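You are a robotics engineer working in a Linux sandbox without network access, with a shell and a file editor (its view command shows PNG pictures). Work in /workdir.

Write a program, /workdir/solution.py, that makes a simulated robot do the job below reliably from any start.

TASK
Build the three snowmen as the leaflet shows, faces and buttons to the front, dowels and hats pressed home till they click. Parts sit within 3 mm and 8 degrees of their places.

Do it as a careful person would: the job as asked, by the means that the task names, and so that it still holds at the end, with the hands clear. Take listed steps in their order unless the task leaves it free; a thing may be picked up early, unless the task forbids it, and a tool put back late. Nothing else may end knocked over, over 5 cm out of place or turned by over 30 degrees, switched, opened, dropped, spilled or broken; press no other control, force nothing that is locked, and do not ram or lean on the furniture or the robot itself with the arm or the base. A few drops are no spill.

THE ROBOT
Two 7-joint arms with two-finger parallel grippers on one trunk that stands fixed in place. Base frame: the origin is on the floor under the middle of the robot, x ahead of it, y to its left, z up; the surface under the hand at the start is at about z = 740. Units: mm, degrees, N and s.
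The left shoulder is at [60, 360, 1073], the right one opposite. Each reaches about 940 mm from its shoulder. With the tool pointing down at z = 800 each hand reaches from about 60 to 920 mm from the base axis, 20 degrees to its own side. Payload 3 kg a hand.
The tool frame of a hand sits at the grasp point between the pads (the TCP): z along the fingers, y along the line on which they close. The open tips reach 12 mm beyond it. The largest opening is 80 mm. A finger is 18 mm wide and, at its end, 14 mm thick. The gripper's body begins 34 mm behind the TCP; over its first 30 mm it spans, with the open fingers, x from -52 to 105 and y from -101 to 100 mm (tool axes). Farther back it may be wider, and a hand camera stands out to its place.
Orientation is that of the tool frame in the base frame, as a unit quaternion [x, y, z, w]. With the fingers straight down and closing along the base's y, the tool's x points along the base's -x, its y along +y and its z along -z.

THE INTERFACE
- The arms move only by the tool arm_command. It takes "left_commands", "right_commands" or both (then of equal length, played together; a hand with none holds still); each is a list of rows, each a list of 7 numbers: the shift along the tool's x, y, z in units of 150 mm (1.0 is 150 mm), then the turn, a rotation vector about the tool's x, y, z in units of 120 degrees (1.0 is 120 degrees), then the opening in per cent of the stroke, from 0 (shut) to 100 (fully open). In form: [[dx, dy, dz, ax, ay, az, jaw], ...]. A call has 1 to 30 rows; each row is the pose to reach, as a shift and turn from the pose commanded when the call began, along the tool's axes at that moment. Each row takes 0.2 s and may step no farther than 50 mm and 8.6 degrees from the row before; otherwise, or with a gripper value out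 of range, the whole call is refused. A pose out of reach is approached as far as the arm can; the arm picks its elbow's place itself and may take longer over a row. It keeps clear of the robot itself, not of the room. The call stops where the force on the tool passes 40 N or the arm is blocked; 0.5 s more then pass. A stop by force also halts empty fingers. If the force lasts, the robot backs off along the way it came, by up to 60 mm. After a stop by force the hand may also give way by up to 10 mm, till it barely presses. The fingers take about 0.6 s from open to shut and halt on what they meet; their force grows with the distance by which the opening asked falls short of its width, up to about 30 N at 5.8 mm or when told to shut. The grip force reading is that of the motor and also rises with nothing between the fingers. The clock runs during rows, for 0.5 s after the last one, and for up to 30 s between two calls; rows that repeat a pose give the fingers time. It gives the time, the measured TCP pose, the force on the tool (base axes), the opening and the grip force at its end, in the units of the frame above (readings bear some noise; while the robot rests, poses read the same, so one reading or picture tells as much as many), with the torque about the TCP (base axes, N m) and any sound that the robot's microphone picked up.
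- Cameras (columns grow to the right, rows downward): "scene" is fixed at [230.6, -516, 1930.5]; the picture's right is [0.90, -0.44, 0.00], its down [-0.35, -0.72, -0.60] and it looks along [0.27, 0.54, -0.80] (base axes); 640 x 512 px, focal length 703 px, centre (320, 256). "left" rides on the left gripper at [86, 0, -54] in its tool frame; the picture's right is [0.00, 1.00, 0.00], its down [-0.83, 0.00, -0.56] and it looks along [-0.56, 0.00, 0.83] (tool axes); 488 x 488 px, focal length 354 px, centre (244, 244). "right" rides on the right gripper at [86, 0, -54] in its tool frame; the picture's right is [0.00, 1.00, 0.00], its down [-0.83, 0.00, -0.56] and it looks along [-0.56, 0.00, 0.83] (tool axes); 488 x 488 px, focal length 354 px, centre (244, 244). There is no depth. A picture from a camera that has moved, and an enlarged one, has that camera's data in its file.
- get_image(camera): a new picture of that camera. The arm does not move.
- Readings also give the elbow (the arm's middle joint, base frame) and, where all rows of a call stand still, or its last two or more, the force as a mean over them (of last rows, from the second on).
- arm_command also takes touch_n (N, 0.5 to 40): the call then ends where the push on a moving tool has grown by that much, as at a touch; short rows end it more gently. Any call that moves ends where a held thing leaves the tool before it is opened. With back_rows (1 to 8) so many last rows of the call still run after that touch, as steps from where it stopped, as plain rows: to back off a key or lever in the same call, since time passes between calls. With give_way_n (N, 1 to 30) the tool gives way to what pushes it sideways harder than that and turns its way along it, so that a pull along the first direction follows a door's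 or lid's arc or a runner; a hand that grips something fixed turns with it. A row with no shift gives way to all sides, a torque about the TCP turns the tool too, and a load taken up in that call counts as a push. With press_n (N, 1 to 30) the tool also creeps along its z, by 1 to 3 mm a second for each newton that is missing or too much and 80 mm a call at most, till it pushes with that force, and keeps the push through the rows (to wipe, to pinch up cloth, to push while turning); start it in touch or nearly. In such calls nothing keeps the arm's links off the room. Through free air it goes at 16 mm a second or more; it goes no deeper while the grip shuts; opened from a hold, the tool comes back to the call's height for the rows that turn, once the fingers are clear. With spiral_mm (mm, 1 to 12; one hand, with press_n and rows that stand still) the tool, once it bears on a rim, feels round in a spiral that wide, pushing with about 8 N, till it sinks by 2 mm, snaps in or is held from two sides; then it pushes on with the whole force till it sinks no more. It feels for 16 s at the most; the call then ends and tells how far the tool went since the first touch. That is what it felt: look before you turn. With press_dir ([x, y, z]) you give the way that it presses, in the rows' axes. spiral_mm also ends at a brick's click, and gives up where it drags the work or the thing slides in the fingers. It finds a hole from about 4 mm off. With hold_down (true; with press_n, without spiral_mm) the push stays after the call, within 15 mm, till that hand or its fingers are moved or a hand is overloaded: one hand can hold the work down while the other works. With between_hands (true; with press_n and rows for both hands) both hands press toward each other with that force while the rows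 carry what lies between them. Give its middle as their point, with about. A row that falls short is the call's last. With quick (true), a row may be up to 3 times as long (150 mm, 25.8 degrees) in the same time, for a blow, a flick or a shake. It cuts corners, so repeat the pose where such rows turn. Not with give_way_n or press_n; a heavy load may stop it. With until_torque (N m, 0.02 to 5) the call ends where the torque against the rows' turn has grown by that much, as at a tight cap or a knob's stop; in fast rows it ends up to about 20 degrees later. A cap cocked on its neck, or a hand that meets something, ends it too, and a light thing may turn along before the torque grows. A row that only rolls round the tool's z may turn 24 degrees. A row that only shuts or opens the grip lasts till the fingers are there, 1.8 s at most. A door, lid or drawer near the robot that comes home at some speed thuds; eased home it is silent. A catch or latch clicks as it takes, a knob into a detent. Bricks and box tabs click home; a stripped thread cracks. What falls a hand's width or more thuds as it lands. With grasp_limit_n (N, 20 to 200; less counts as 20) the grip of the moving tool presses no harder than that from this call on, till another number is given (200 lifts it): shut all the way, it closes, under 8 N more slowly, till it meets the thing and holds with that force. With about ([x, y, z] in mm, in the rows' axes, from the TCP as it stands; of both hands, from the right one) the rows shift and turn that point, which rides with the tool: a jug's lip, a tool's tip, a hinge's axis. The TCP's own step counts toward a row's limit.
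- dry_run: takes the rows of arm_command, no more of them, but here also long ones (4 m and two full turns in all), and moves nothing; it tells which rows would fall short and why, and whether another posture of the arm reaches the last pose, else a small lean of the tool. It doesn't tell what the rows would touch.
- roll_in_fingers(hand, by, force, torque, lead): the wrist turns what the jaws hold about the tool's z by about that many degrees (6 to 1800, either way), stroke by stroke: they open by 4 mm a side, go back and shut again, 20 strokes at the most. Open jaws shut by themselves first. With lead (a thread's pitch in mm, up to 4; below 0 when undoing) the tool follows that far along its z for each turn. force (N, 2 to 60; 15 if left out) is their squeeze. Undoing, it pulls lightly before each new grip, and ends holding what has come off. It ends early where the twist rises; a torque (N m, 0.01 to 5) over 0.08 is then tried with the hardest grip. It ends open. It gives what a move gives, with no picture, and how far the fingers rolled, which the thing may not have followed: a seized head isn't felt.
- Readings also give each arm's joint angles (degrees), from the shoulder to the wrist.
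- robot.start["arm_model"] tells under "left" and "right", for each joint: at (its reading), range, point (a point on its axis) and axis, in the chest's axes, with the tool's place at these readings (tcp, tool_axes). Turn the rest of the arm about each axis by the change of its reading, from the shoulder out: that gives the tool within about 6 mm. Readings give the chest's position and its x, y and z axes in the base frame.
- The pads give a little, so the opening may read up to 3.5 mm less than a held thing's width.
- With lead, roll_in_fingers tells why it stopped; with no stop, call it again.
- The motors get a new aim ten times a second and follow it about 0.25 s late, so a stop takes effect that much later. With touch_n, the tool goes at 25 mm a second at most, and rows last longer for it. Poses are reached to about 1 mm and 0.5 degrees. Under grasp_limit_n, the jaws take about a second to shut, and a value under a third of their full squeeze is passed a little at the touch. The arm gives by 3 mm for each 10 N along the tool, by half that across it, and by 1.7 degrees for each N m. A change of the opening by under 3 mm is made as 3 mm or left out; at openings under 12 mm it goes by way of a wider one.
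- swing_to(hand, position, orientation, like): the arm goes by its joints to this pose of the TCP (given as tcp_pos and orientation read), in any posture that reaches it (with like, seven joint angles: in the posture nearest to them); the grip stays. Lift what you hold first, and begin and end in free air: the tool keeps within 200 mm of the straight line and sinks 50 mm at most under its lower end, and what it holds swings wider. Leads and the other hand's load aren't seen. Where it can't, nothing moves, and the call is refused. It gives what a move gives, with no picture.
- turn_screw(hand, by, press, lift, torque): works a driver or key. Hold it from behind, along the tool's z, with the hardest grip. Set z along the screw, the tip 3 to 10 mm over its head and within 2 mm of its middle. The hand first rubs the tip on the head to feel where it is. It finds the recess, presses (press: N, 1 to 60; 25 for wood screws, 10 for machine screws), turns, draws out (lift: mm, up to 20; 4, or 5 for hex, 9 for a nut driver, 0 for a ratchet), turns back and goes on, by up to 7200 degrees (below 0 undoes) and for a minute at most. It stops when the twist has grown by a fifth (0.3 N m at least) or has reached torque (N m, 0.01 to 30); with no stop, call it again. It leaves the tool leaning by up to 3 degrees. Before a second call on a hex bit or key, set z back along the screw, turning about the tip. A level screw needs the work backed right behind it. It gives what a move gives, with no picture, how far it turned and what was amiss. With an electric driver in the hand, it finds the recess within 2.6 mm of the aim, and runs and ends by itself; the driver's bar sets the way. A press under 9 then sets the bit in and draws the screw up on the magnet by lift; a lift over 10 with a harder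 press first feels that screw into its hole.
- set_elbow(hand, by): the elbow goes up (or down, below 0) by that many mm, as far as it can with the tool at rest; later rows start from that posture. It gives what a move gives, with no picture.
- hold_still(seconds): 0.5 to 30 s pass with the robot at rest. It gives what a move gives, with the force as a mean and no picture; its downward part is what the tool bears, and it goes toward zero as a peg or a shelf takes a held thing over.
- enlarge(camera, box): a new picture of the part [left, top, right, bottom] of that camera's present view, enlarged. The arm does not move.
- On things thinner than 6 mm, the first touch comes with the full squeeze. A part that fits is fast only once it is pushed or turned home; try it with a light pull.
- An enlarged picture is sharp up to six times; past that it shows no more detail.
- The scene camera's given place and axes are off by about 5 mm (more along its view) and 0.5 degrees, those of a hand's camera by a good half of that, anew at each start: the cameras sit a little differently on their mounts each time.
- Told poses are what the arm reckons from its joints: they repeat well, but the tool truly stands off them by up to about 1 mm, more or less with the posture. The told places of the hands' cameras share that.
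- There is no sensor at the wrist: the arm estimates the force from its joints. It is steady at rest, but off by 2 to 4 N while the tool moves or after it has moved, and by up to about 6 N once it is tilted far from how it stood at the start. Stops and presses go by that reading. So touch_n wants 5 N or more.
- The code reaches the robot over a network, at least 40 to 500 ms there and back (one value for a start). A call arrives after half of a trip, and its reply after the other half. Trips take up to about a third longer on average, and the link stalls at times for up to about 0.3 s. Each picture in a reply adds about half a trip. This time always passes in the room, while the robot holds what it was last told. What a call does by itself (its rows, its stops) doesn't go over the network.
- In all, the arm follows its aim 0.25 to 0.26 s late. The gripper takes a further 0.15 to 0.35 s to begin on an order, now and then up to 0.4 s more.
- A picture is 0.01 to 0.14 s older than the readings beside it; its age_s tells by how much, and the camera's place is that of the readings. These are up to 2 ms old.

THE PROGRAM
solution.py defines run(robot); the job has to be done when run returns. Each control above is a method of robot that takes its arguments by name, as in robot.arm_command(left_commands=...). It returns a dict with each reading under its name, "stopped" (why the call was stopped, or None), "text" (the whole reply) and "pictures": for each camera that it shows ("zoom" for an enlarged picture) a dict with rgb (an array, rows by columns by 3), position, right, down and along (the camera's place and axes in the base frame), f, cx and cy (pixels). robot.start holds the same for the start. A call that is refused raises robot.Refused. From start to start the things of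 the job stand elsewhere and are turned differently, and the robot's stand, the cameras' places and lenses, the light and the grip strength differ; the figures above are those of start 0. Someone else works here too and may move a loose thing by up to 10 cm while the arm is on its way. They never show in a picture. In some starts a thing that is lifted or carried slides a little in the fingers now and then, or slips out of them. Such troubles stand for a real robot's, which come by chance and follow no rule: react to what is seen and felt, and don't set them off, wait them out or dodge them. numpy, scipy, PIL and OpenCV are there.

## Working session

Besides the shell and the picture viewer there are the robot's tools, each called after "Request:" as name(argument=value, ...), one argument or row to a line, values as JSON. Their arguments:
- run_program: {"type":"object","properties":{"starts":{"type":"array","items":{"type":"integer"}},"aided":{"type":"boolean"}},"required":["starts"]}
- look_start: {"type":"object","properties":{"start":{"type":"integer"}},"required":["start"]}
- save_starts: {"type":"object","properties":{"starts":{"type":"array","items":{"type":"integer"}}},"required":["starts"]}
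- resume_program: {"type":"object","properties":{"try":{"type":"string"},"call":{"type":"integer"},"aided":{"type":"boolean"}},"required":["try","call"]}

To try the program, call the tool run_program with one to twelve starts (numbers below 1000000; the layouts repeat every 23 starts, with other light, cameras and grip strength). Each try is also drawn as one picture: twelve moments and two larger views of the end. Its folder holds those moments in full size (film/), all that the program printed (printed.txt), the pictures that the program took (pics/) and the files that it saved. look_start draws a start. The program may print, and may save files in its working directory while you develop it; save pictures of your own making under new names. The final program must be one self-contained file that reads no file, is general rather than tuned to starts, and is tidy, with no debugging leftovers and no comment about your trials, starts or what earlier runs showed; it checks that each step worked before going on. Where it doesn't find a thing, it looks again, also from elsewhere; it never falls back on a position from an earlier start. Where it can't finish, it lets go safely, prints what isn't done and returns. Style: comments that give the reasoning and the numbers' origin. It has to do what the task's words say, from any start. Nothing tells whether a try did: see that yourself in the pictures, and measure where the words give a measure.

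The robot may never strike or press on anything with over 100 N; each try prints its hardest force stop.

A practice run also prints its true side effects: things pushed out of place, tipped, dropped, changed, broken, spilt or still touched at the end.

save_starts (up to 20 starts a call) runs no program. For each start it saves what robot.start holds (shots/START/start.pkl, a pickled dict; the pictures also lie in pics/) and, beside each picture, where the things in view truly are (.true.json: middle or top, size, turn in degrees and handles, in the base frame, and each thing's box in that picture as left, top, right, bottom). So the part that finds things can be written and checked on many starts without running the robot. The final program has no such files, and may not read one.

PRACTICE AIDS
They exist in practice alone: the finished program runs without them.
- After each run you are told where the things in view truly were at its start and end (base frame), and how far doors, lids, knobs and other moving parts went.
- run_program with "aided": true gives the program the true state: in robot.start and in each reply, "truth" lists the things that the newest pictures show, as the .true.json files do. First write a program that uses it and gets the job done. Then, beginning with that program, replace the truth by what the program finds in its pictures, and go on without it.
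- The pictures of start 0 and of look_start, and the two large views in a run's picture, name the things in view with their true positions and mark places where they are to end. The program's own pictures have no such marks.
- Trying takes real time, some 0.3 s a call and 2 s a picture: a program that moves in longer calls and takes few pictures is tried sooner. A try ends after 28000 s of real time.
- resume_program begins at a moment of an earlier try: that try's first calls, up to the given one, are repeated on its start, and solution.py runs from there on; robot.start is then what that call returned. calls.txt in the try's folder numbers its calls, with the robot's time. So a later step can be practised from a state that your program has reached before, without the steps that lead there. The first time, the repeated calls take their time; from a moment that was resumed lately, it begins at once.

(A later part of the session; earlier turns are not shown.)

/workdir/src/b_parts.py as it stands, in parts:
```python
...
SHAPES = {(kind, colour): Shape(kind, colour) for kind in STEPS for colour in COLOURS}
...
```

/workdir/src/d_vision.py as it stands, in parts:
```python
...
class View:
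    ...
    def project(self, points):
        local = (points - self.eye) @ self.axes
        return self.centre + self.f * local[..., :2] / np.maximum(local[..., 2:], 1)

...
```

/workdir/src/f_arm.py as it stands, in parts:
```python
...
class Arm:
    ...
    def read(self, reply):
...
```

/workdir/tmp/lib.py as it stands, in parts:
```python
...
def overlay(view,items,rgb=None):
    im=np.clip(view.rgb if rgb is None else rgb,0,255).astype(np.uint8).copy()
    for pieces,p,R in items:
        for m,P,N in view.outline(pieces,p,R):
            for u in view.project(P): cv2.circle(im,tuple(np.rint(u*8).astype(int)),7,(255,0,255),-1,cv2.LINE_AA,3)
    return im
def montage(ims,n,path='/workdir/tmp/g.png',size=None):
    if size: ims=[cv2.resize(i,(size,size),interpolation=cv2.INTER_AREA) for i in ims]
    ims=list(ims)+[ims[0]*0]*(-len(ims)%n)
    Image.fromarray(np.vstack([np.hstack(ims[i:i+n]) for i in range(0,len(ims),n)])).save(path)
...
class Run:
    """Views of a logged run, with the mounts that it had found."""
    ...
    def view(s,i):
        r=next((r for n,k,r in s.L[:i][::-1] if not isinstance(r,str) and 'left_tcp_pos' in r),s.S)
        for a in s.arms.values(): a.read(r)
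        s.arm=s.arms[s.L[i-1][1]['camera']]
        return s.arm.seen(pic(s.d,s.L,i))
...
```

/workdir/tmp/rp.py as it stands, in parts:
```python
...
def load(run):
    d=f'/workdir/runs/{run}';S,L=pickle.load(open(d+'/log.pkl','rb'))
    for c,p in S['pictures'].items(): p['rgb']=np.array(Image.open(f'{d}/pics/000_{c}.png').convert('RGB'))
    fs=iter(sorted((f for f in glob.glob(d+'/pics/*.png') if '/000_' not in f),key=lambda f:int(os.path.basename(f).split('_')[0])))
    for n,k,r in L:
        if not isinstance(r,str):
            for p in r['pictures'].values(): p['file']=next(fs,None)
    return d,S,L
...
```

Request:
run_program(
  starts=[0,5,10],
  aided=true,
)

```text
start 0: the program ran to its end; ended at 598 s after 320 calls; force stops 0; side effects: none; picture: runs/011_start0/film.png
truly, at the start (base frame, mm): red buttoned ball middle [660.0, 556.0, 774.0], turned -52.0 degrees; red buttoned belly middle [511.0, 280.0, 769.0], turned 79.0 degrees; red scarf ring middle [745.0, 176.0, 760.0], turned -90.0 degrees; red cheeked head middle [634.0, 403.0, 765.0], turned 162.0 degrees; green buttoned ball middle [526.0, 444.0, 770.0], turned -106.0 degrees; green buttoned belly middle [762.0, 634.0, 757.0], turned 167.0 degrees; green scarf ring middle [745.0, 106.0, 760.0], turned -90.0 degrees; green cheeked head middle [636.0, 662.0, 754.0], turned -156.0 degrees; blue buttoned ball middle [681.0, 326.0, 767.0], turned -167.0 degrees; blue buttoned belly middle [704.0, 382.0, 764.0], turned -13.0 degrees; blue scarf ring middle [745.0, 246.0, 760.0], turned -90.0 degrees; blue cheeked head middle [551.0, 378.0, 761.0], turned -53.0 degrees; red tipped dowel middle [745.0, -144.0, 830.0], turned -90.0 degrees; red banded hat middle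 [615.0, -184.0, 762.0], turned -90.0 degrees; green tipped dowel middle [745.0, -204.0, 822.0], turned -90.0 degrees; green banded hat middle [595.0, -34.0, 761.0], turned -90.0 degrees
truly, at the end (base frame, mm): red buttoned ball middle [600.0, 261.0, 794.0], turned -90.0 degrees; red buttoned belly middle [600.0, 261.0, 839.0], turned -93.0 degrees; red scarf ring middle [745.0, 176.0, 760.0], turned -93.0 degrees; red cheeked head middle [634.0, 403.0, 765.0], turned 162.0 degrees; green buttoned ball middle [600.0, 171.0, 790.0], turned -91.0 degrees; green buttoned belly middle [600.0, 170.0, 828.0], turned -92.0 degrees; green scarf ring middle [745.0, 106.0, 760.0], turned -90.0 degrees; blue buttoned ball middle [599.0, 88.0, 787.0], turned -91.0 degrees; blue buttoned belly middle [598.0, 87.0, 819.0], turned -92.0 degrees; blue scarf ring middle [745.0, 246.0, 760.0], turned -90.0 degrees; blue cheeked head middle [551.0, 378.0, 761.0], turned -53.0 degrees; red tipped dowel middle [600.0, 261.0, 832.0], turned -63.0 degrees; red banded hat middle [615.0, -184.0, 762.0], turned -90.0 degrees; green tipped dowel middle [599.0, 171.0, 823.0], turned -56.0 degrees; green banded hat middle [595.0, -34.0, 761.0], turned -90.0 degrees; blue tipped dowel middle [598.0, 88.0, 815.0], turned -72.0 degrees
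The blue ball: swing refused: it found no way there; nothing moved
While looking for the red belly: no free way for the arm
The red belly: it is no longer where it was
The red scarf: the fingers did not close on it
The red scarf: the fingers did not close on it
The red scarf: the fingers did not close on it
The red scarf: the fingers did not close on it
L_ROUND, (42, 52), (170, 210), size=thing.shape.radius, skip=[thing])
  File "solution.py", line 1427, in face
    arm.swing(q[(cost[best] + seconds).argmin()])
    ~~~~~~~~~^^^^^^^^^^^^^^^^^^^^^^^^^^^^^^^^^^^^
  File "solution.py", line 1102, in swing
    reply = self.read(self.robot.swing_to(hand=self.side, position=p.tolist(), like=q.tolist(),
                      ~~~~~~~~~~~~~~~~~~~^^^^^^^^^^^^^^^^^^^^^^^^^^^^^^^^^^^^^^^^^^^^^^^^^^^^^^
                                          orientation=Rotation.from_matrix(R).as_quat().tolist()))
                                          ^^^^^^^^^^^^^^^^^^^^^^^^^^^^^^^^^^^^^^^^^^^^^^^^^^^^^^^
  File "solution.py", line 1831, in f
    if s.t>LIMIT[0] or sum('TROUBLE' in l for l in DEV)>LIMIT[1]: raise RuntimeError('dev limit')
                                                                  ^^^^^^^^^^^^^^^^^^^^^^^^^^^^^^^
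RuntimeError: dev limit

start 5: the program ran to its end; ended at 487 s after 235 calls; force stops 0; side effects: snow blue belly is still touched; picture: runs/011_start5/film.png
truly, at the start (base frame, mm): red buttoned ball middle [684.0, 644.0, 765.0], turned 71.0 degrees; red buttoned belly middle [560.0, 343.0, 769.0], turned 173.0 degrees; red scarf ring middle [795.0, 176.0, 760.0], turned -90.0 degrees; red cheeked head middle [723.0, 537.0, 765.0], turned -114.0 degrees; green buttoned ball middle [612.0, 545.0, 770.0], turned -91.0 degrees; green buttoned belly middle [778.0, 391.0, 766.0], turned 0.0 degrees; green scarf ring middle [795.0, 106.0, 760.0], turned -90.0 degrees; green cheeked head middle [753.0, 452.0, 763.0], turned -139.0 degrees; blue buttoned ball middle [844.0, 383.0, 767.0], turned -102.0 degrees; blue buttoned belly middle [841.0, 652.0, 755.0], turned 174.0 degrees; blue scarf ring middle [795.0, 246.0, 760.0], turned -90.0 degrees; blue cheeked head middle [548.0, 445.0, 761.0], turned -62.0 degrees; red tipped dowel middle [795.0, -144.0, 830.0], turned -90.0 degrees; red banded hat middle [665.0, -184.0, 762.0], turned -90.0 degrees; green tipped dowel middle [795.0, -204.0, 822.0], turned -90.0 degrees; green banded hat middle [645.0, -34.0, 761.0], turned -90.0 degrees
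truly, at the end (base frame, mm): red buttoned ball middle [650.0, 261.0, 794.0], turned -90.0 degrees; red buttoned belly middle [651.0, 261.0, 839.0], turned -90.0 degrees; red scarf ring middle [795.0, 176.0, 760.0], turned -90.0 degrees; red cheeked head middle [723.0, 537.0, 765.0], turned -114.0 degrees; green buttoned ball middle [650.0, 170.0, 790.0], turned -90.0 degrees; green buttoned belly middle [650.0, 169.0, 828.0], turned -90.0 degrees; green scarf ring middle [795.0, 106.0, 760.0], turned -90.0 degrees; green cheeked head middle [753.0, 452.0, 763.0], turned -139.0 degrees; blue buttoned ball middle [649.0, 87.0, 787.0], turned -91.0 degrees; blue buttoned belly middle [841.0, 652.0, 809.0], turned 173.0 degrees; blue scarf ring middle [795.0, 246.0, 760.0], turned -90.0 degrees; blue cheeked head middle [548.0, 445.0, 761.0], turned -62.0 degrees; red tipped dowel middle [650.0, 261.0, 832.0], turned -75.0 degrees; red banded hat middle [665.0, -184.0, 762.0], turned -90.0 degrees; green tipped dowel middle [650.0, 170.0, 823.0], turned -32.0 degrees; green banded hat middle [645.0, -34.0, 761.0], turned -90.0 degrees
The blue belly: no free way for the arm
While setting down the blue belly: no free way for the arm
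The blue belly: no free way for the arm
While setting down the blue belly: no free way for the arm
, line 1873, in run
    try: _run(Spy(robot))
         ~~~~^^^^^^^^^^^^
  File "solution.py", line 1816, in run
    Job(robot).work(to_do)
    ~~~~~~~~~~~~~~~^^^^^^^
  File "solution.py", line 1807, in work
    if next(other for other in to_do if other.colour == shape.colour) is shape and self.build(shape):
                                                                                   ~~~~~~~~~~^^^^^^^
  File "solution.py", line 1796, in build
    self.empty_hand(arm)
    ~~~~~~~~~~~~~~~^^^^^
  File "solution.py", line 1771, in empty_hand
    arm.read(self.robot.hold_still(seconds=1))
             ~~~~~~~~~~~~~~~~~~~~~^^^^^^^^^^^
  File "solution.py", line 1831, in f
    if s.t>LIMIT[0] or sum('TROUBLE' in l for l in DEV)>LIMIT[1]: raise RuntimeError('dev limit')
                                                                  ^^^^^^^^^^^^^^^^^^^^^^^^^^^^^^^
RuntimeError: dev limit

start 10: the program ran to its end; ended at 836 s after 417 calls; force stops 0; side effects: none; picture: runs/011_start10/film.png
truly, at the start (base frame, mm): red buttoned ball middle [717.0, 504.0, 774.0], turned -3.0 degrees; red buttoned belly middle [550.0, 362.0, 769.0], turned 102.0 degrees; red scarf ring middle [795.0, 176.0, 760.0], turned -90.0 degrees; red cheeked head middle [829.0, 648.0, 756.0], turned 72.0 degrees; green buttoned ball middle [546.0, 231.0, 770.0], turned -9.0 degrees; green buttoned belly middle [810.0, 525.0, 766.0], turned 38.0 degrees; green scarf ring middle [795.0, 106.0, 760.0], turned -90.0 degrees; green cheeked head middle [735.0, 393.0, 763.0], turned 20.0 degrees; blue buttoned ball middle [800.0, 386.0, 767.0], turned -136.0 degrees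; blue buttoned belly middle [675.0, 647.0, 755.0], turned 5.0 degrees; blue scarf ring middle [795.0, 246.0, 760.0], turned -90.0 degrees; blue cheeked head middle [658.0, 361.0, 761.0], turned 170.0 degrees; red tipped dowel middle [795.0, -144.0, 830.0], turned -90.0 degrees; red banded hat middle [665.0, -184.0, 762.0], turned -90.0 degrees; green tipped dowel middle [795.0, -204.0, 822.0], turned -90.0 degrees; green banded hat middle [645.0, -56.0, 761.0], turned 151.0 degrees
truly, at the end (base frame, mm): red buttoned ball middle [651.0, 261.0, 794.0], turned -90.0 degrees; red buttoned belly middle [650.0, 260.0, 839.0], turned -89.0 degrees; red scarf ring middle [795.0, 176.0, 760.0], turned -90.0 degrees; red cheeked head middle [493.0, 532.0, 756.0], turned 56.0 degrees; green buttoned ball middle [651.0, 170.0, 790.0], turned -89.0 degrees; green buttoned belly middle [651.0, 168.0, 828.0], turned -90.0 degrees; green scarf ring middle [795.0, 106.0, 760.0], turned -89.0 degrees; green cheeked head middle [735.0, 393.0, 763.0], turned 20.0 degrees; blue buttoned ball middle [651.0, 87.0, 787.0], turned -91.0 degrees; blue buttoned belly middle [650.0, 86.0, 819.0], turned -89.0 degrees; blue scarf ring middle [795.0, 246.0, 760.0], turned -90.0 degrees; blue cheeked head middle [658.0, 361.0, 761.0], turned 170.0 degrees; red tipped dowel middle [651.0, 261.0, 832.0], turned -82.0 degrees; red banded hat middle [665.0, -184.0, 762.0], turned -90.0 degrees; green tipped dowel middle [651.0, 169.0, 823.0], turned 16.0 degrees; green banded hat middle [645.0, -56.0, 761.0], turned 151.0 degrees
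The blue ball: swing refused: it found no way there; nothing moved
The red belly: it is not on its snowman
The red belly: the hand met something
While looking for the red belly: no free way for the arm
The red belly is not to be found.
The blue belly: it sits 0.7 mm high and 13 degrees turned
The green scarf: the fingers did not close on it
The green scarf: the fingers did not close on it
L_ROUND, (42, 52), (170, 210), size=thing.shape.radius, skip=[thing])
  File "solution.py", line 1427, in face
    arm.swing(q[(cost[best] + seconds).argmin()])
    ~~~~~~~~~^^^^^^^^^^^^^^^^^^^^^^^^^^^^^^^^^^^^
  File "solution.py", line 1102, in swing
    reply = self.read(self.robot.swing_to(hand=self.side, position=p.tolist(), like=q.tolist(),
                      ~~~~~~~~~~~~~~~~~~~^^^^^^^^^^^^^^^^^^^^^^^^^^^^^^^^^^^^^^^^^^^^^^^^^^^^^^
                                          orientation=Rotation.from_matrix(R).as_quat().tolist()))
                                          ^^^^^^^^^^^^^^^^^^^^^^^^^^^^^^^^^^^^^^^^^^^^^^^^^^^^^^^
  File "solution.py", line 1831, in f
    if s.t>LIMIT[0] or sum('TROUBLE' in l for l in DEV)>LIMIT[1]: raise RuntimeError('dev limit')
                                                                  ^^^^^^^^^^^^^^^^^^^^^^^^^^^^^^^
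RuntimeError: dev limit
```

```bash
cd /workdir; ls runs
```

```text
003_start3
004_start3
005_start3
006_start1
006_start22
007_start0
008_start0
009_start0
010_start0
011_start0
011_start10
011_start5
```

```bash
cd /workdir; cut -c1-210 runs/011_start0/dev.txt
```

```text
[5-14] t16 calibrate [0.46, 1.42, -7.79, -0.19, -0.13, 0.18] [600.3 175.7   0. ] -0.21 white [173. 171. 163.]
[14-16] t19 survey red ball[58, 381, 775]; green ball[-76, 270, 771]; red belly[-91, 106, 770]; blue ball[159, 459, 758]; red head[30, 224, 766]; blue belly[102, 208, 764]; blue head[-47, 207, 761]
[16-18] t21 survey red ball[58, 382, 775]; green ball[-76, 270, 771]; red belly[-91, 106, 770]; blue ball[160, 460, 758]; red head[30, 224, 766]; blue belly[102, 208, 764]; blue head[-47, 207, 761]; blue ball[7
[18-20] t24 survey red ball[58, 382, 775]; green ball[-73, 268, 771]; red belly[-88, 105, 770]; blue ball[160, 460, 758]; red head[32, 223, 766]; blue belly[104, 207, 764]; blue head[-45, 206, 761]; blue ball[8
[20-29] t39 calibrate [2.37, -0.01, 2.41, 0.12, -0.04, -0.07] [600.2 175.    0. ] -0.22 white [180. 192. 191.]
[29-31] t42 survey red ball[58, 383, 775]; green ball[-73, 269, 771]; red belly[-88, 106, 770]; blue ball[160, 461, 758]; red head[32, 224, 766]; blue belly[104, 208, 764]; blue head[-44, 207, 761]; blue ball[8
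[31-31] t42 examine red dowel [ 743.8 -143.4  892. ] tilt 0.4 yaw 90.0 | T [745.0, -144.0, 830.0] 0 -90.0
[31-37] t56 grasp red dowel right on_its_seat cost 4 [92, 24, 0] hold [-0.1  0.   2.9] w 7.4/8.0
[37-38] t56 lift 
[38-40] t60 approach cost 1.8
[41-41] t60 gauge_hold hold [ 0.  -0.2  3.2] axis [0.407, 0.001, -0.914] w 7.4 tool [120, 24, 0]
[43-43] t61 gauge_hold hold [ 0.  -0.2  3.2] axis [0.406, 0.001, -0.914] w 7.4 tool [120, 24, 0]
[40-43] t61 sight_guide [600.  261.6 770. ] [0.0, 0.0, 1.0]
[38-45] t65 enter 
   call 46 arm_command stopped: stopped in row 15 (right hand): the force on the tool change ['heard: snap']
[46-48] t72 release red dowel [600.8 261.6 893.2] tilt 0.4 yaw 29.7 | T [601.0, 261.0, 832.0] 0 -63.0
[45-48] t72 settle clicked True
[48-50] t74 check red dowel [600.  261.6 894. ] tilt 0.0 yaw 29.7 | T [601.0, 261.0, 832.0] 0 -63.0 high 0.0
[50-50] t74 examine green dowel [ 744.7 -203.9  874. ] tilt 0.3 yaw 90.0 | T [745.0, -204.0, 822.0] 0 -90.0
[50-55] t85 grasp green dowel right on_its_seat cost 3 [177, 6, 0] hold [-0.5  0.   2.5] w 7.4/8.0
[55-56] t86 lift 
[56-58] t89 approach cost 0.8
[59-59] t89 gauge_hold hold [-0.5 -0.2  2.5] axis [0.103, -0.003, -0.995] w 7.4 tool [-150, 6, 0]
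[61-61] t90 gauge_hold hold [-0.5 -0.2  2.5] axis [0.099, -0.005, -0.995] w 7.4 tool [-150, 6, 0]
[58-61] t90 sight_guide [599.9 171.1 770. ] [0.0, 0.0, 1.0]
[56-63] t94 enter 
   call 64 arm_command stopped: stopped in row 13 (right hand): the force on the tool change ['heard: snap']
[64-66] t100 release green dowel [601.5 171.7 875.1] tilt 0.1 yaw 119.6 | T [600.0, 171.0, 823.0] 1 -56.0
[63-66] t100 settle clicked True
[66-69] t104 check green dowel [599.9 171.1 876. ] tilt 0.0 yaw 119.6 | T [600.0, 171.0, 823.0] 1 -56.0 high 0.0
[69-69] t104 examine blue dowel [745.1 -83.8 857. ] tilt 0.5 yaw 90.0 | T [745.0, -84.0, 814.0] 0 -90.0
[69-75] t119 grasp blue dowel right on_its_seat cost 4 [146, 6, 0] hold [0.4 0.  2.8] w 7.4/8.0
[75-76] t120 lift 
[76-77] t121 approach cost 0.4
[78-78] t121 gauge_hold hold [-4.3 -0.1  4.8] axis [0.046, -0.004, -0.999] w 7.4 tool [165, 6, 0]
[80-80] t122 gauge_hold hold [-4.3 -0.1  4.8] axis [0.058, -0.002, -0.998] w 7.4 tool [165, 3, 0]
[77-80] t122 sight_guide [599.3  87.9 770. ] [0.0, 0.0, 1.0]
[76-82] t126 enter 
   call 83 arm_command stopped: stopped in row 14 (right hand): the force on the tool change ['heard: snap']
[83-85] t133 release blue dowel [601.   88.  856.2] tilt 0.3 yaw 74.7 | T [598.0, 88.0, 815.0] 2 -72.0
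[82-85] t133 settle clicked True
[85-87] t134 check blue dowel [599.3  87.9 859. ] tilt 0.0 yaw 74.7 | T [598.0, 88.0, 815.0] 2 -72.0 high 0.0
[87-90] t140 examine red ball [659.8 557.3 773.7] tilt 0.0 yaw -51.5 | T [660.0, 556.0, 774.0] 0 -52.0
[90-95] t152 grasp red ball left on_its_seat cost 12 [-38, 39, -9] hold [0. 0. 6.] w 53.9/55.0
[95-96] t153 lift 
[96-97] t154 approach cost 4.4
[98-98] t154 gauge_hold hold [0.5 0.4 5.9] axis [0.619, -0.155, -0.77] w 53.9 tool [-77, 39, -9]
[97-98] t154 sight_guide [599.8 261.7 910. ] [-0.001, 0.001, 1.0]
[96-100] t159 enter 
[101-103] t168 release red ball [599.6 261.2 794. ] tilt 0.1 yaw -90.2 | T [600.0, 261.0, 794.0] 0 -90.0
[100-103] t168 settle clicked False
[103-106] t174 check red ball [599.3 262.3 793.9] tilt 0.0 yaw -90.5 | T [600.0, 261.0, 794.0] 0 -90.0 high -0.6
[106-108] t176 examine green ball [525.7 443.8 770. ] tilt 0.0 yaw -105.0 | T [526.0, 444.0, 770.0] 0 -106.0
[108-113] t188 grasp green ball left on_its_seat cost 14 [-15, 45, 0] hold [-3.1  0.   6.6] w 46.2/47.0
[113-114] t189 lift 
[114-116] t195 approach cost 8.3
[117-117] t195 gauge_hold hold [-2.8  0.1  6.1] axis [0.708, 0.0, -0.706] w 46.2 tool [0, 45, 0]
[116-117] t195 sight_guide [599.7 171.6 892. ] [-0.002, 0.004, 1.0]
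[114-119] t201 enter 
   call 120 arm_command stopped: stopped in row 24 (left hand): the force on the tool changed []
[120-122] t210 release green ball [600.2 171.3 791. ] tilt 0.3 yaw -90.2 | T [600.0, 171.0, 790.0] 0 -91.0
[119-122] t210 settle clicked False
[122-124] t214 check green ball [599.4 171.9 790.3] tilt 0.0 yaw -91.0 | T [600.0, 171.0, 790.0] 0 -91.0 high -0.6
[124-136] t230 examine blue ball?~ [761.8 635.5 757.7] tilt 0.0 yaw 90.0 | T [681.0, 326.0, 767.0] 0 -167.0
[136-138] t235 examine blue ball [681.1 327.5 766.5] tilt 0.0 yaw -167.0 | T [681.0, 326.0, 767.0] 0 -167.0
[138-143] t248 grasp blue ball left on_the_table cost 5 [40, -12, 0] hold [0.1 0.  2.5] w 38.4/39.0
[143-144] t249 lift 
[144-146] t253 approach cost 2.6
[147-147] t253 gauge_hold hold [0.4 0.2 2.3] axis [-0.21, 0.002, -0.978] w 38.4 tool [-3, -12, 0]
   call 148 arm_command stopped: stopped in row 2 (left hand): the force on the tool changed  []
[148-150] t260 release blue ball [419.5 115.9 757.4] tilt 0.1 yaw 150.1 | T [418.0, 116.0, 758.0] 0 151.0
[144-150] t260 set_down 
[150-152] t262 examine blue ball [418.8 117.  757.5] tilt 0.0 yaw 150.5 | T [418.0, 116.0, 758.0] 0 151.0
[152-157] t274 grasp blue ball left on_its_seat cost 11 [51, 39, 0] hold [0.5 0.  6.2] w 37.8/39.0
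[157-158] t275 lift 
[158-160] t278 approach TROUBLE swing refused: it found no way there; nothing moved
[158-160] t278 enter TROUBLE swing refused: it found no way there; nothing moved
[161-162] t282 approach cost 3.4
[163-163] t282 gauge_hold hold [0.9 0.4 5.9] axis [0.627, -0.001, -0.779] w 37.8 tool [170, 39, 0]
   call 164 arm_command stopped: stopped in row 2 (left hand): the force on the tool changed  []
[164-166] t289 release blue ball [359.3  15.4 757.4] tilt 0.3 yaw -90.2 | T [359.0, 14.0, 758.0] 0 -89.0
[161-166] t289 set_down 
[166-169] t296 examine blue ball [358.6  14.4 757.5] tilt 0.0 yaw -89.5 | T [359.0, 14.0, 758.0] 0 -89.0
[169-175] t309 grasp blue ball right on_its_seat cost 8 [141, 45, 0] hold [0.4 0.  6.1] w 37.8/39.0
[175-176] t310 lift 
[176-178] t314 approach cost 3.2
[179-179] t314 gauge_hold hold [0.8 0.1 6. ] axis [0.708, -0.001, -0.707] w 37.8 tool [140, 45, 0]
[178-179] t314 sight_guide [595.9  89.  874.9] [-0.028, 0.009, 1.0]
[176-181] t321 enter 
[182-184] t330 release blue ball [599.   88.5 786.9] tilt 1.4 yaw -90.1 | T [599.0, 88.0, 787.0] 0 -90.0
[181-184] t330 settle clicked False
[184-187] t335 check blue ball [598.   87.6 786.7] tilt 0.0 yaw -90.0 | T [599.0, 88.0, 787.0] 0 -90.0 high -0.7
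[187-188] t338 examine TROUBLE no free way for the arm
[188-190] t344 grasp TROUBLE it is no longer where it was
[190-195] t353 examine red belly [511.1 281.  769.3] tilt 0.0 yaw 81.0 | T [511.0, 280.0, 769.0] 0 79.0
[195-201] t367 grasp red belly left on_its_seat cost 11 [31, 45, 0] hold [-0.1  0.   2.5] w 43.2/45.0
[201-202] t368 lift 
[202-204] t374 approach cost 4.8
[205-205] t374 gauge_hold hold [0.  0.4 2.1] axis [0.709, 0.001, -0.705] w 43.2 tool [-140, 45, 0]
[204-205] t374 sight_guide [599.7 264.  909.9] [-0.002, 0.016, 1.0]
[202-207] t378 enter 
   call 208 arm_command stopped: stopped in row 18 (left hand): the force on the tool changed []
[208-210] t386 release red belly [599.9 262.7 838.7] tilt 1.0 yaw -90.3 | T [600.0, 261.0, 839.0] 0 -93.0
[207-210] t386 settle clicked False
[210-213] t390 check red belly [599.5 262.2 839.1] tilt 0.0 yaw -92.5 | T [600.0, 261.0, 839.0] 0 -93.0 high 0.1
[213-216] t398 examine red head [631.7 398.5 765.1] tilt 0.0 yaw 161.0 | T [634.0, 403.0, 765.0] 0 162.0
[216-222] t414 grasp blue ball left on_the_table cost 11 [-80, 0, 0] hold [-0.3  0.   3.2] w 37.1/39.0
[222-223] t415 lift 
[223-224] t419 approach cost 1.9
[225-225] t419 gauge_hold hold [-0.1  0.3  3.6] axis [-0.0, 0.003, -1.0] w 37.1 tool [-65, 0, 0]
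   call 226 arm_command stopped: stopped in row 2 (left hand): the force on the tool changed  []
[226-228] t425 release blue ball?~ [541.3 515.2 766.4] tilt 0.2 yaw 104.8 | T [599.0, 88.0, 787.0] 0 -90.0
[223-228] t425 set_down 
[228-232] t432 examine green belly [541.5 515.4 766.3] tilt 0.0 yaw -176.0 | T [542.0, 514.0, 766.0] 0 -177.0
[232-238] t445 grasp green belly left on_its_seat cost 10 [94, 39, 0] hold [-0.   0.   5.5] w 37.3/38.0
[238-239] t446 lift 
[239-241] t450 approach cost 5.0
[242-242] t450 gauge_hold hold [0.  0.5 4.7] axis [0.631, -0.002, -0.776] w 37.3 tool [180, 39, 0]
[241-242] t450 sight_guide [599.4 173.3 891.9] [-0.004, 0.016, 1.0]
[239-244] t456 enter 
   call 245 arm_command stopped: stopped in row 16 (left hand): the force on the tool changed []
[245-247] t464 release green belly [599.7 172.2 828.6] tilt 1.1 yaw -90.3 | T [600.0, 170.0, 828.0] 0 -92.0
[244-247] t464 settle clicked False
[247-250] t468 check green belly [599.3 171.4 828.8] tilt 0.0 yaw -92.0 | T [600.0, 170.0, 828.0] 0 -92.0 high 0.1
[250-264] t488 examine blue belly?~ [637.9 658.2 753.7] tilt 0.0 yaw 90.0 | T [704.0, 382.0, 764.0] 0 -13.0
[264-267] t493 examine blue belly [704.2 383.8 763.4] tilt 0.0 yaw -13.5 | T [704.0, 382.0, 764.0] 0 -13.0
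[267-272] t504 grasp blue belly left on_its_seat cost 8 [-123, 39, 0] hold [-3.3  0.   6.6] w 31.0/32.0
[272-273] t505 lift 
[273-275] t509 approach cost 2.4
[276-276] t509 gauge_hold hold [-3.1  0.5  6.2] axis [0.628, 0.003, -0.778] w 31.0 tool [160, 39, 0]
[275-276] t509 sight_guide [598.   89.6 875. ] [-0.01, 0.014, 1.0]
[273-278] t517 enter 
[279-281] t524 release blue belly [598.7  88.7 818.9] tilt 0.9 yaw -90.1 | T [598.0, 87.0, 819.0] 0 -92.0
[278-281] t524 settle clicked False
[281-283] t528 check blue belly [598.3  88.4 818.8] tilt 0.0 yaw -92.0 | T [598.0, 87.0, 819.0] 0 -92.0 high -0.1
[283-286] t531 examine red scarf [745.4 176.8 760. ] tilt 0.0 yaw 90.0 | T [745.0, 176.0, 760.0] 0 -90.0 removed
[286-293] t547 grasp TROUBLE the fingers did not close on it
[293-295] t549 examine red scarf [745.2 176.8 760. ] tilt 0.0 yaw 90.0 | T [745.0, 176.0, 760.0] 0 -89.0 removed
[295-302] t564 grasp TROUBLE the fingers did not close on it
[302-304] t566 examine red scarf [745. 177. 760.] tilt 0.0 yaw 90.0 | T [745.0, 176.0, 760.0] 0 -91.0 removed
[304-311] t580 grasp TROUBLE the fingers did not close on it
[311-313] t583 examine red scarf [744.8 177.3 760. ] tilt 0.0 yaw 90.0 | T [745.0, 176.0, 760.0] 0 -94.0 removed
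[313-320] t598 grasp TROUBLE the fingers did not close on it
```

```bash
cd /workdir && cat tmp/calls.py; python3 tmp/calls.py 011_start0 286 293; python3 tmp/calls.py 011_start0 76 85; python3 tmp/calls.py 011_start0 158 160; ls runs/011_start0/pics | sed -n '100,170p' | grep png | tr '\n' ' '
```

```text
import pickle,sys,numpy as np
S,L=pickle.load(open(f'/workdir/runs/{sys.argv[1]}/log.pkl','rb'))
for i in range(int(sys.argv[2]),int(sys.argv[3])+1):
    n,k,r=L[i-1]
    if isinstance(r,str): print(i,n,'REFUSED',r);continue
    h='left' if 'left_commands' in k or k.get('hand')=='left' or k.get('camera')=='left' else 'right'
    if n in('get_image','enlarge'): print(i,n,k.get('box',''));continue
    rows=k.get(h+'_commands')
    ex=[l[:150] for l in r['text'].split('\n') if l and not l.startswith(('left_','right_','chest','t:'))]
    print(i,n,h[0],'t',r['t'],(len(rows),(np.array(rows[-1])*[150,150,150,120,120,120,.8]).round(1).tolist()) if rows else '',k.get('touch_n',''),'p',r[h+'_tcp_pos'],'F',r[h+'_force'],'w',r[h+'_grip_width'],ex)
286 get_image 
287 swing_to l t 537.0   p [745.3, 178.5, 824.7] F [0.3, 1.1, -2.2] w 79.8 []
288 get_image 
289 arm_command l t 539.0 (2, [-0.2, 0.0, -0.2, -0.0, 0.0, -0.0, 48.0])  p [745.3, 178.7, 824.8] F [0.3, 1.0, -1.9] w 47.8 ["left joints allow a turn about the tool's z of: [320.0, -60.0]"]
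290 arm_command l t 541.9 (2, [-32.3, -0.0, 44.5, 0.0, 0.0, 0.0, 48.0]) 8 p [745.0, 178.3, 770.2] F [-0.2, 1.7, -0.8] w 47.8 ["left joints allow a turn about the tool's z of: [320.0, -60.0]"]
291 arm_command l t 543.8 (1, [0.0, 0.0, 0.0, 0.0, 0.0, 0.0, 0.0])  p [744.9, 178.3, 770.3] F [-0.1, 1.8, -0.9] w 24.2 ["left joints allow a turn about the tool's z of: [320.0, -60.0]"]
292 arm_command l t 545.1 (1, [0.0, 0.0, 0.0, 0.0, 0.0, 0.0, 48.0])  p [744.9, 178.3, 770.2] F [0.0, 1.8, -1.0] w 48.2 ["left joints allow a turn about the tool's z of: [320.0, -60.0]"]
293 arm_command l t 546.7 (3, [32.3, 0.0, -44.5, 0.0, 0.0, 0.0, 80.0])  p [745.3, 177.9, 825.3] F [1.5, 2.5, -2.3] w 80.0 ["left joints allow a turn about the tool's z of: [320.0, -60.0]"]
76 arm_command r t 119.8 (2, [6.2, 0.0, -54.6, 0.0, 0.0, 0.0, 0.0])  p [745.5, -84.9, 914.9] F [0.4, 1.9, -1.4] w 7.4 ["right joints allow a turn about the tool's z of: [70.0, -280.0]"]
77 swing_to r t 121.2   p [600.6, 88.5, 916.6] F [1.2, 0.1, 0.2] w 7.4 []
78 get_image 
79 arm_command r t 122.5 (1, [1.8, 0.1, 28.1, 0.2, -3.4, -0.0, 0.0])  p [596.3, 89.7, 889.0] F [-0.7, 0.4, 0.4] w 7.4 ["right joints allow a turn about the tool's z of: [70.0, -290.0]"]
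80 enlarge [193, 163, 295, 265]
81 arm_command r t 123.6 (1, [0.2, -0.7, -0.1, -0.1, 0.7, 0.1, 0.0])  p [595.6, 89.4, 888.5] F [0.4, 0.6, 0.1] w 7.4 ["right joints allow a turn about the tool's z of: [70.0, -290.0]"]
82 arm_command r t 126.1 (9, [-0.9, 0.0, 16.0, 0.0, 0.0, 0.0, 0.0]) 7 p [595.6, 89.4, 873.0] F [1.3, 0.7, 0.4] w 7.4 ["right joints allow a turn about the tool's z of: [80.0, -290.0]"]
83 arm_command r t 129.5 (15, [-1.7, 0.1, 29.0, -0.0, 0.0, 0.0, 0.0]) 20 p [597.2, 89.2, 861.2] F [1.8, -0.2, 1.3] w 7.4 ["right joints allow a turn about the tool's z of: [80.0, -290.0]", 'heard: snap', "stopped in row 14 (right hand): the force on the tool changed by as much as was asked; the commanded pose now lies on the row's line, as far along as "]
84 arm_command r t 130.8 (1, [0.0, 0.0, 0.0, 0.0, 0.0, 0.0, 20.0])  p [595.5, 89.6, 861.0] F [1.1, 0.6, 0.6] w 20.3 ["right joints allow a turn about the tool's z of: [80.0, -290.0]"]
85 arm_command r t 132.7 (3, [3.1, -0.2, -57.7, 0.0, 0.0, 0.0, 80.0])  p [595.7, 88.9, 918.2] F [1.9, 0.6, 0.0] w 80.0 ["right joints allow a turn about the tool's z of: [70.0, -290.0]"]
158 arm_command l t 274.7 (2, [34.6, 0.0, -42.7, 0.0, 0.0, 0.0, 0.0])  p [416.7, 113.6, 817.4] F [-1.8, 1.8, 0.1] w 37.8 ["left joints allow a turn about the tool's z of: [180.0, -150.0]"]
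159 swing_to l t 277.6   p [686.1, 103.0, 1087.5] F [-1.3, 3.7, 1.5] w 37.8 []
160 swing_to REFUSED it found no way there; nothing moved
202_zoom.png 205_right.png 213_right.png 222_zoom.png 226_left.png 228_zoom.png 231_zoom.png 235_left.png 242_left.png 251_zoom.png 255_zoom.png 258_left.png 264_left.png 270_zoom.png 272_zoom.png 275_left.png 283_left.png 291_zoom.png 295_zoom.png 298_zoom.png 301_zoom.png 303_zoom.png 306_zoom.png 309_zoom.png 312_left.png 319_left.png 327_zoom.png 330_left.png 332_left.png 339_left.png 342_left.png 349_left.png 351_left.png 358_left.png 361_left.png 
```

View /workdir/runs/011_start0/film.png

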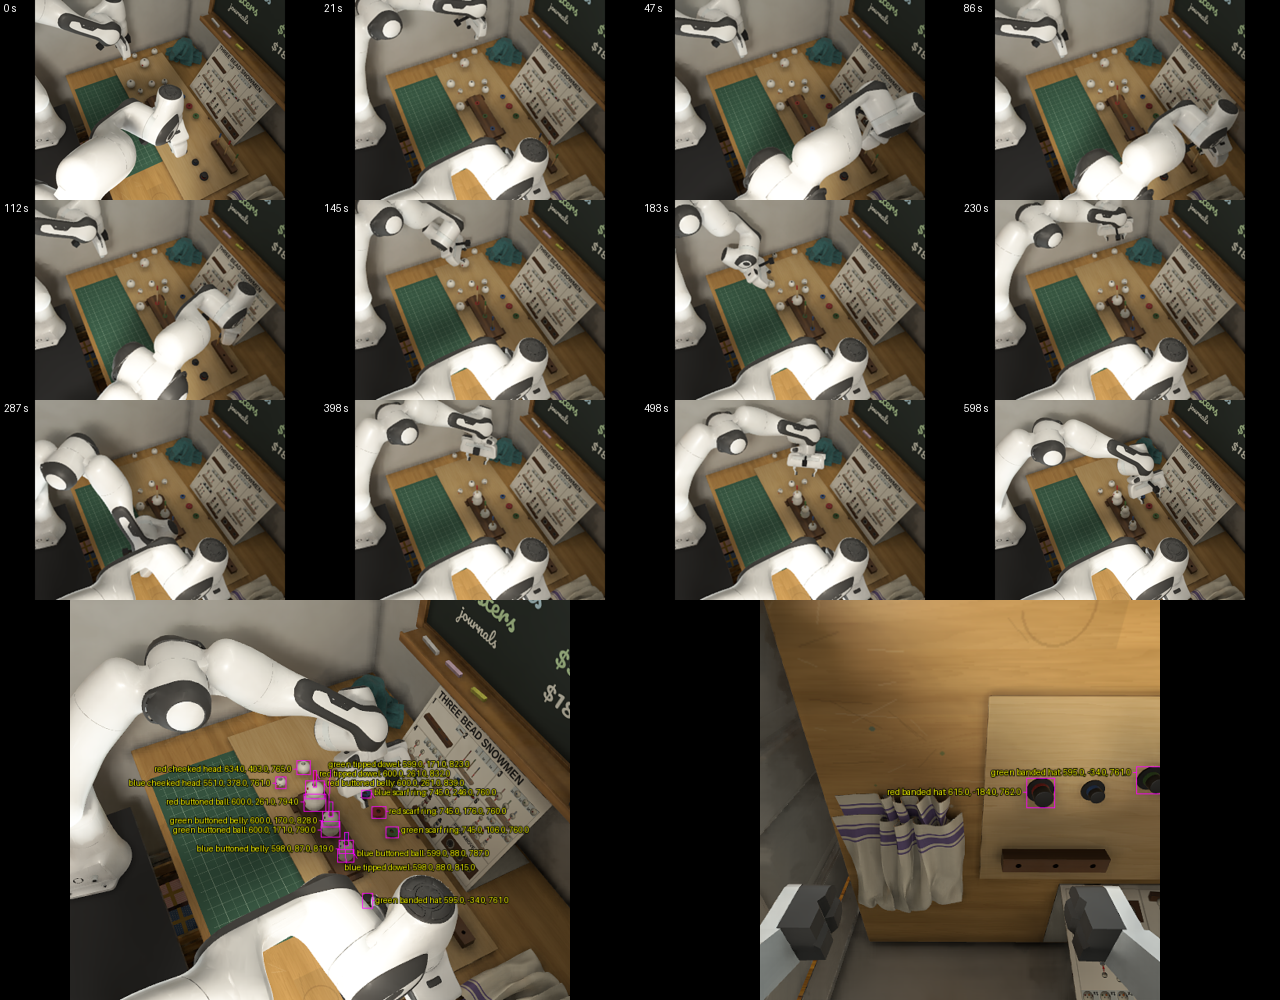

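```bash
cd /workdir && cat > tmp/t21.py <<'E'
exec(open('/workdir/tmp/lib.py').read())
r=Run('011_start0');ims=[]
for i in (286,288,295):
    v=r.view(i);sh=SHAPES['scarf','red'];p=np.array([745,176.5,760.])
    im=overlay(v,[(sh.pieces,p,np.eye(3))]);u=v.project(p).astype(int);h=70
    u=np.clip(u,h,488-h)
    ims.append(im[u[1]-h:u[1]+h,u[0]-h:u[0]+h].copy())
ims=[cv2.resize(i,(420,420),interpolation=cv2.INTER_CUBIC) for i in ims]
montage(ims,3)
for i in (291,300,309,318): 
    n,k,x=r.L[i-1];print(n,x['left_grip_width'],x['left_finger_force'],x['left_tcp_pos'],x['left_orientation'])
E
python3 tmp/t21.py; grep -n "scarf" shots/0/pics/000_scene.true.json | head -3; python3 -c "
import json
for t in json.load(open('/workdir/shots/0/pics/000_scene.true.json'))['things']: print(t)" | grep -i "scarf\|hat" | cut -c1-300
```

```text
arm_command 24.2 29.8 [744.9, 178.3, 770.3] [0.678, -0.668, 0.221, 0.215]
arm_command 24.8 30.2 [745.2, 178.1, 770.6] [-0.627, 0.716, -0.204, -0.231]
arm_command 24.0 28.7 [745.2, 178.2, 770.5] [-0.636, 0.708, -0.208, -0.227]
arm_command 24.6 28.0 [745.1, 178.8, 770.7] [0.675, -0.67, 0.219, 0.219]
1:{"time_s": 0.0, "things": [{"name": "red buttoned ball", "centre": [660.0, 556.0, 774.0], "size": [55.0, 55.0, 49.0], "yaw": -52.0, "tilt": 0, "foot_top_z": [749.0, 798.0], "box": [268, 149, 293, 173]}, {"name": "red buttoned belly", "centre": [511.0, 280.0, 769.0], "size": [45.0, 45.0, 40.0], "yaw": 79.0, "tilt": 0, "foot_top_z": [749.0, 789.0]}, {"name": "red scarf ring", "centre": [745.0, 176.0, 760.0], "size": [37.0, 35.0, 8.0], "yaw": -90.0, "tilt": 0, "foot_top_z": [756.0, 764.0], "box": [386, 264, 404, 279]}, {"name": "red cheeked head", "centre": [634.0, 403.0, 765.0], "size": [36.0, 47.0, 33.0], "yaw": 162.0, "tilt": 0, "foot_top_z": [749.0,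 782.0], "box": [290, 204, 307, 223]}, {"name": "green buttoned ball", "centre": [526.0, 444.0, 770.0], "size": [47.0, 47.0, 42.0], "yaw": -106.0, "tilt": 0, "foot_top_z": [749.0, 791.0], "box": [234, 203, 257, 226]}, {"name": "green buttoned belly", "centre": [762.0, 634.0, 757.0], "size": [38.0, 38.0, 34.0], "yaw": 167.0, "tilt": 0, "foot_top_z": [740.0, 774.0], "box": [298, 123, 314, 140]}, {"name": "green scarf ring", "centre": [745.0, 106.0, 760.0], "size": [32.0, 31.0, 8.0], "yaw": -90.0, "tilt": 0, "foot_top_z": [756.0, 764.0], "box": [404, 290, 420, 304]}, {"name": "green cheeked head", "centre": [636.0, 662.0, 754.0], "size": [31.0, 42.0, 28.0], "yaw": -156.0, "tilt": 0, "foot_top_z": [740.0, 768.0], "box": [248, 136, 262, 149]}, {"name": "blue buttoned ball", "centre": [681.0, 326.0, 767.0], "size": [39.0, 39.0, 35.0], "yaw": -167.0, "tilt": 0, "foot_top_z": [749.0, 784.0]}, {"name": "blue buttoned belly", "centre": [704.0, 382.0, 764.0], "size": [32.0, 32.0, 29.0], "yaw": -13.0, "tilt": 0, "foot_top_z": [749.0, 778.0], "box": [324, 201, 339, 216]}, {"name": "blue scarf ring", "centre": [745.0, 246.0, 760.0], "size": [29.0, 27.0, 8.0], "yaw": -90.0, "tilt": 0, "foot_top_z": [756.0, 764.0], "box": [380, 242, 385, 253]}, {"name": "blue cheeked head", "centre": [551.0, 378.0, 761.0], "size": [27.0, 38.0, 25.0], "yaw": -53.0, "tilt": 0, "foot_top_z": [749.0, 774.0], "box": [263, 226, 276, 241]}, {"name": "red tipped dowel", "centre": [745.0, -144.0, 830.0], "size": [8.0, 8.0, 155.0], "yaw": -90.0, "tilt": 0, "foot_top_z": [753.0, 908.0], "box": [482, 359, 502, 400]}, {"name": "red banded hat", "centre": [615.0, -184.0, 762.0], "size": [39.0, 37.0, 26.0], "yaw": -90.0, "tilt": 0, "foot_top_z": [749.0, 775.0], "box": [421, 439, 444, 463]}, {"name": "green tipped dowel",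 "centre": [745.0, -204.0, 822.0], "size": [8.0, 8.0, 137.0], "yaw": -90.0, "tilt": 0, "foot_top_z": [753.0, 890.0], "box": [501, 394, 522, 428]}, {"name": "green banded hat", "centre": [595.0, -34.0, 761.0], "size": [36.0, 34.0, 23.0], "yaw": -90.0, "tilt": 0, "foot_top_z": [749.0, 772.0]}]}
{'name': 'red scarf ring', 'centre': [745.0, 176.0, 760.0], 'size': [37.0, 35.0, 8.0], 'yaw': -90.0, 'tilt': 0, 'foot_top_z': [756.0, 764.0], 'box': [386, 264, 404, 279]}
{'name': 'green scarf ring', 'centre': [745.0, 106.0, 760.0], 'size': [32.0, 31.0, 8.0], 'yaw': -90.0, 'tilt': 0, 'foot_top_z': [756.0, 764.0], 'box': [404, 290, 420, 304]}
{'name': 'blue scarf ring', 'centre': [745.0, 246.0, 760.0], 'size': [29.0, 27.0, 8.0], 'yaw': -90.0, 'tilt': 0, 'foot_top_z': [756.0, 764.0], 'box': [380, 242, 385, 253]}
{'name': 'red banded hat', 'centre': [615.0, -184.0, 762.0], 'size': [39.0, 37.0, 26.0], 'yaw': -90.0, 'tilt': 0, 'foot_top_z': [749.0, 775.0], 'box': [421, 439, 444, 463]}
{'name': 'green banded hat', 'centre': [595.0, -34.0, 761.0], 'size': [36.0, 34.0, 23.0], 'yaw': -90.0, 'tilt': 0, 'foot_top_z': [749.0, 772.0]}
```

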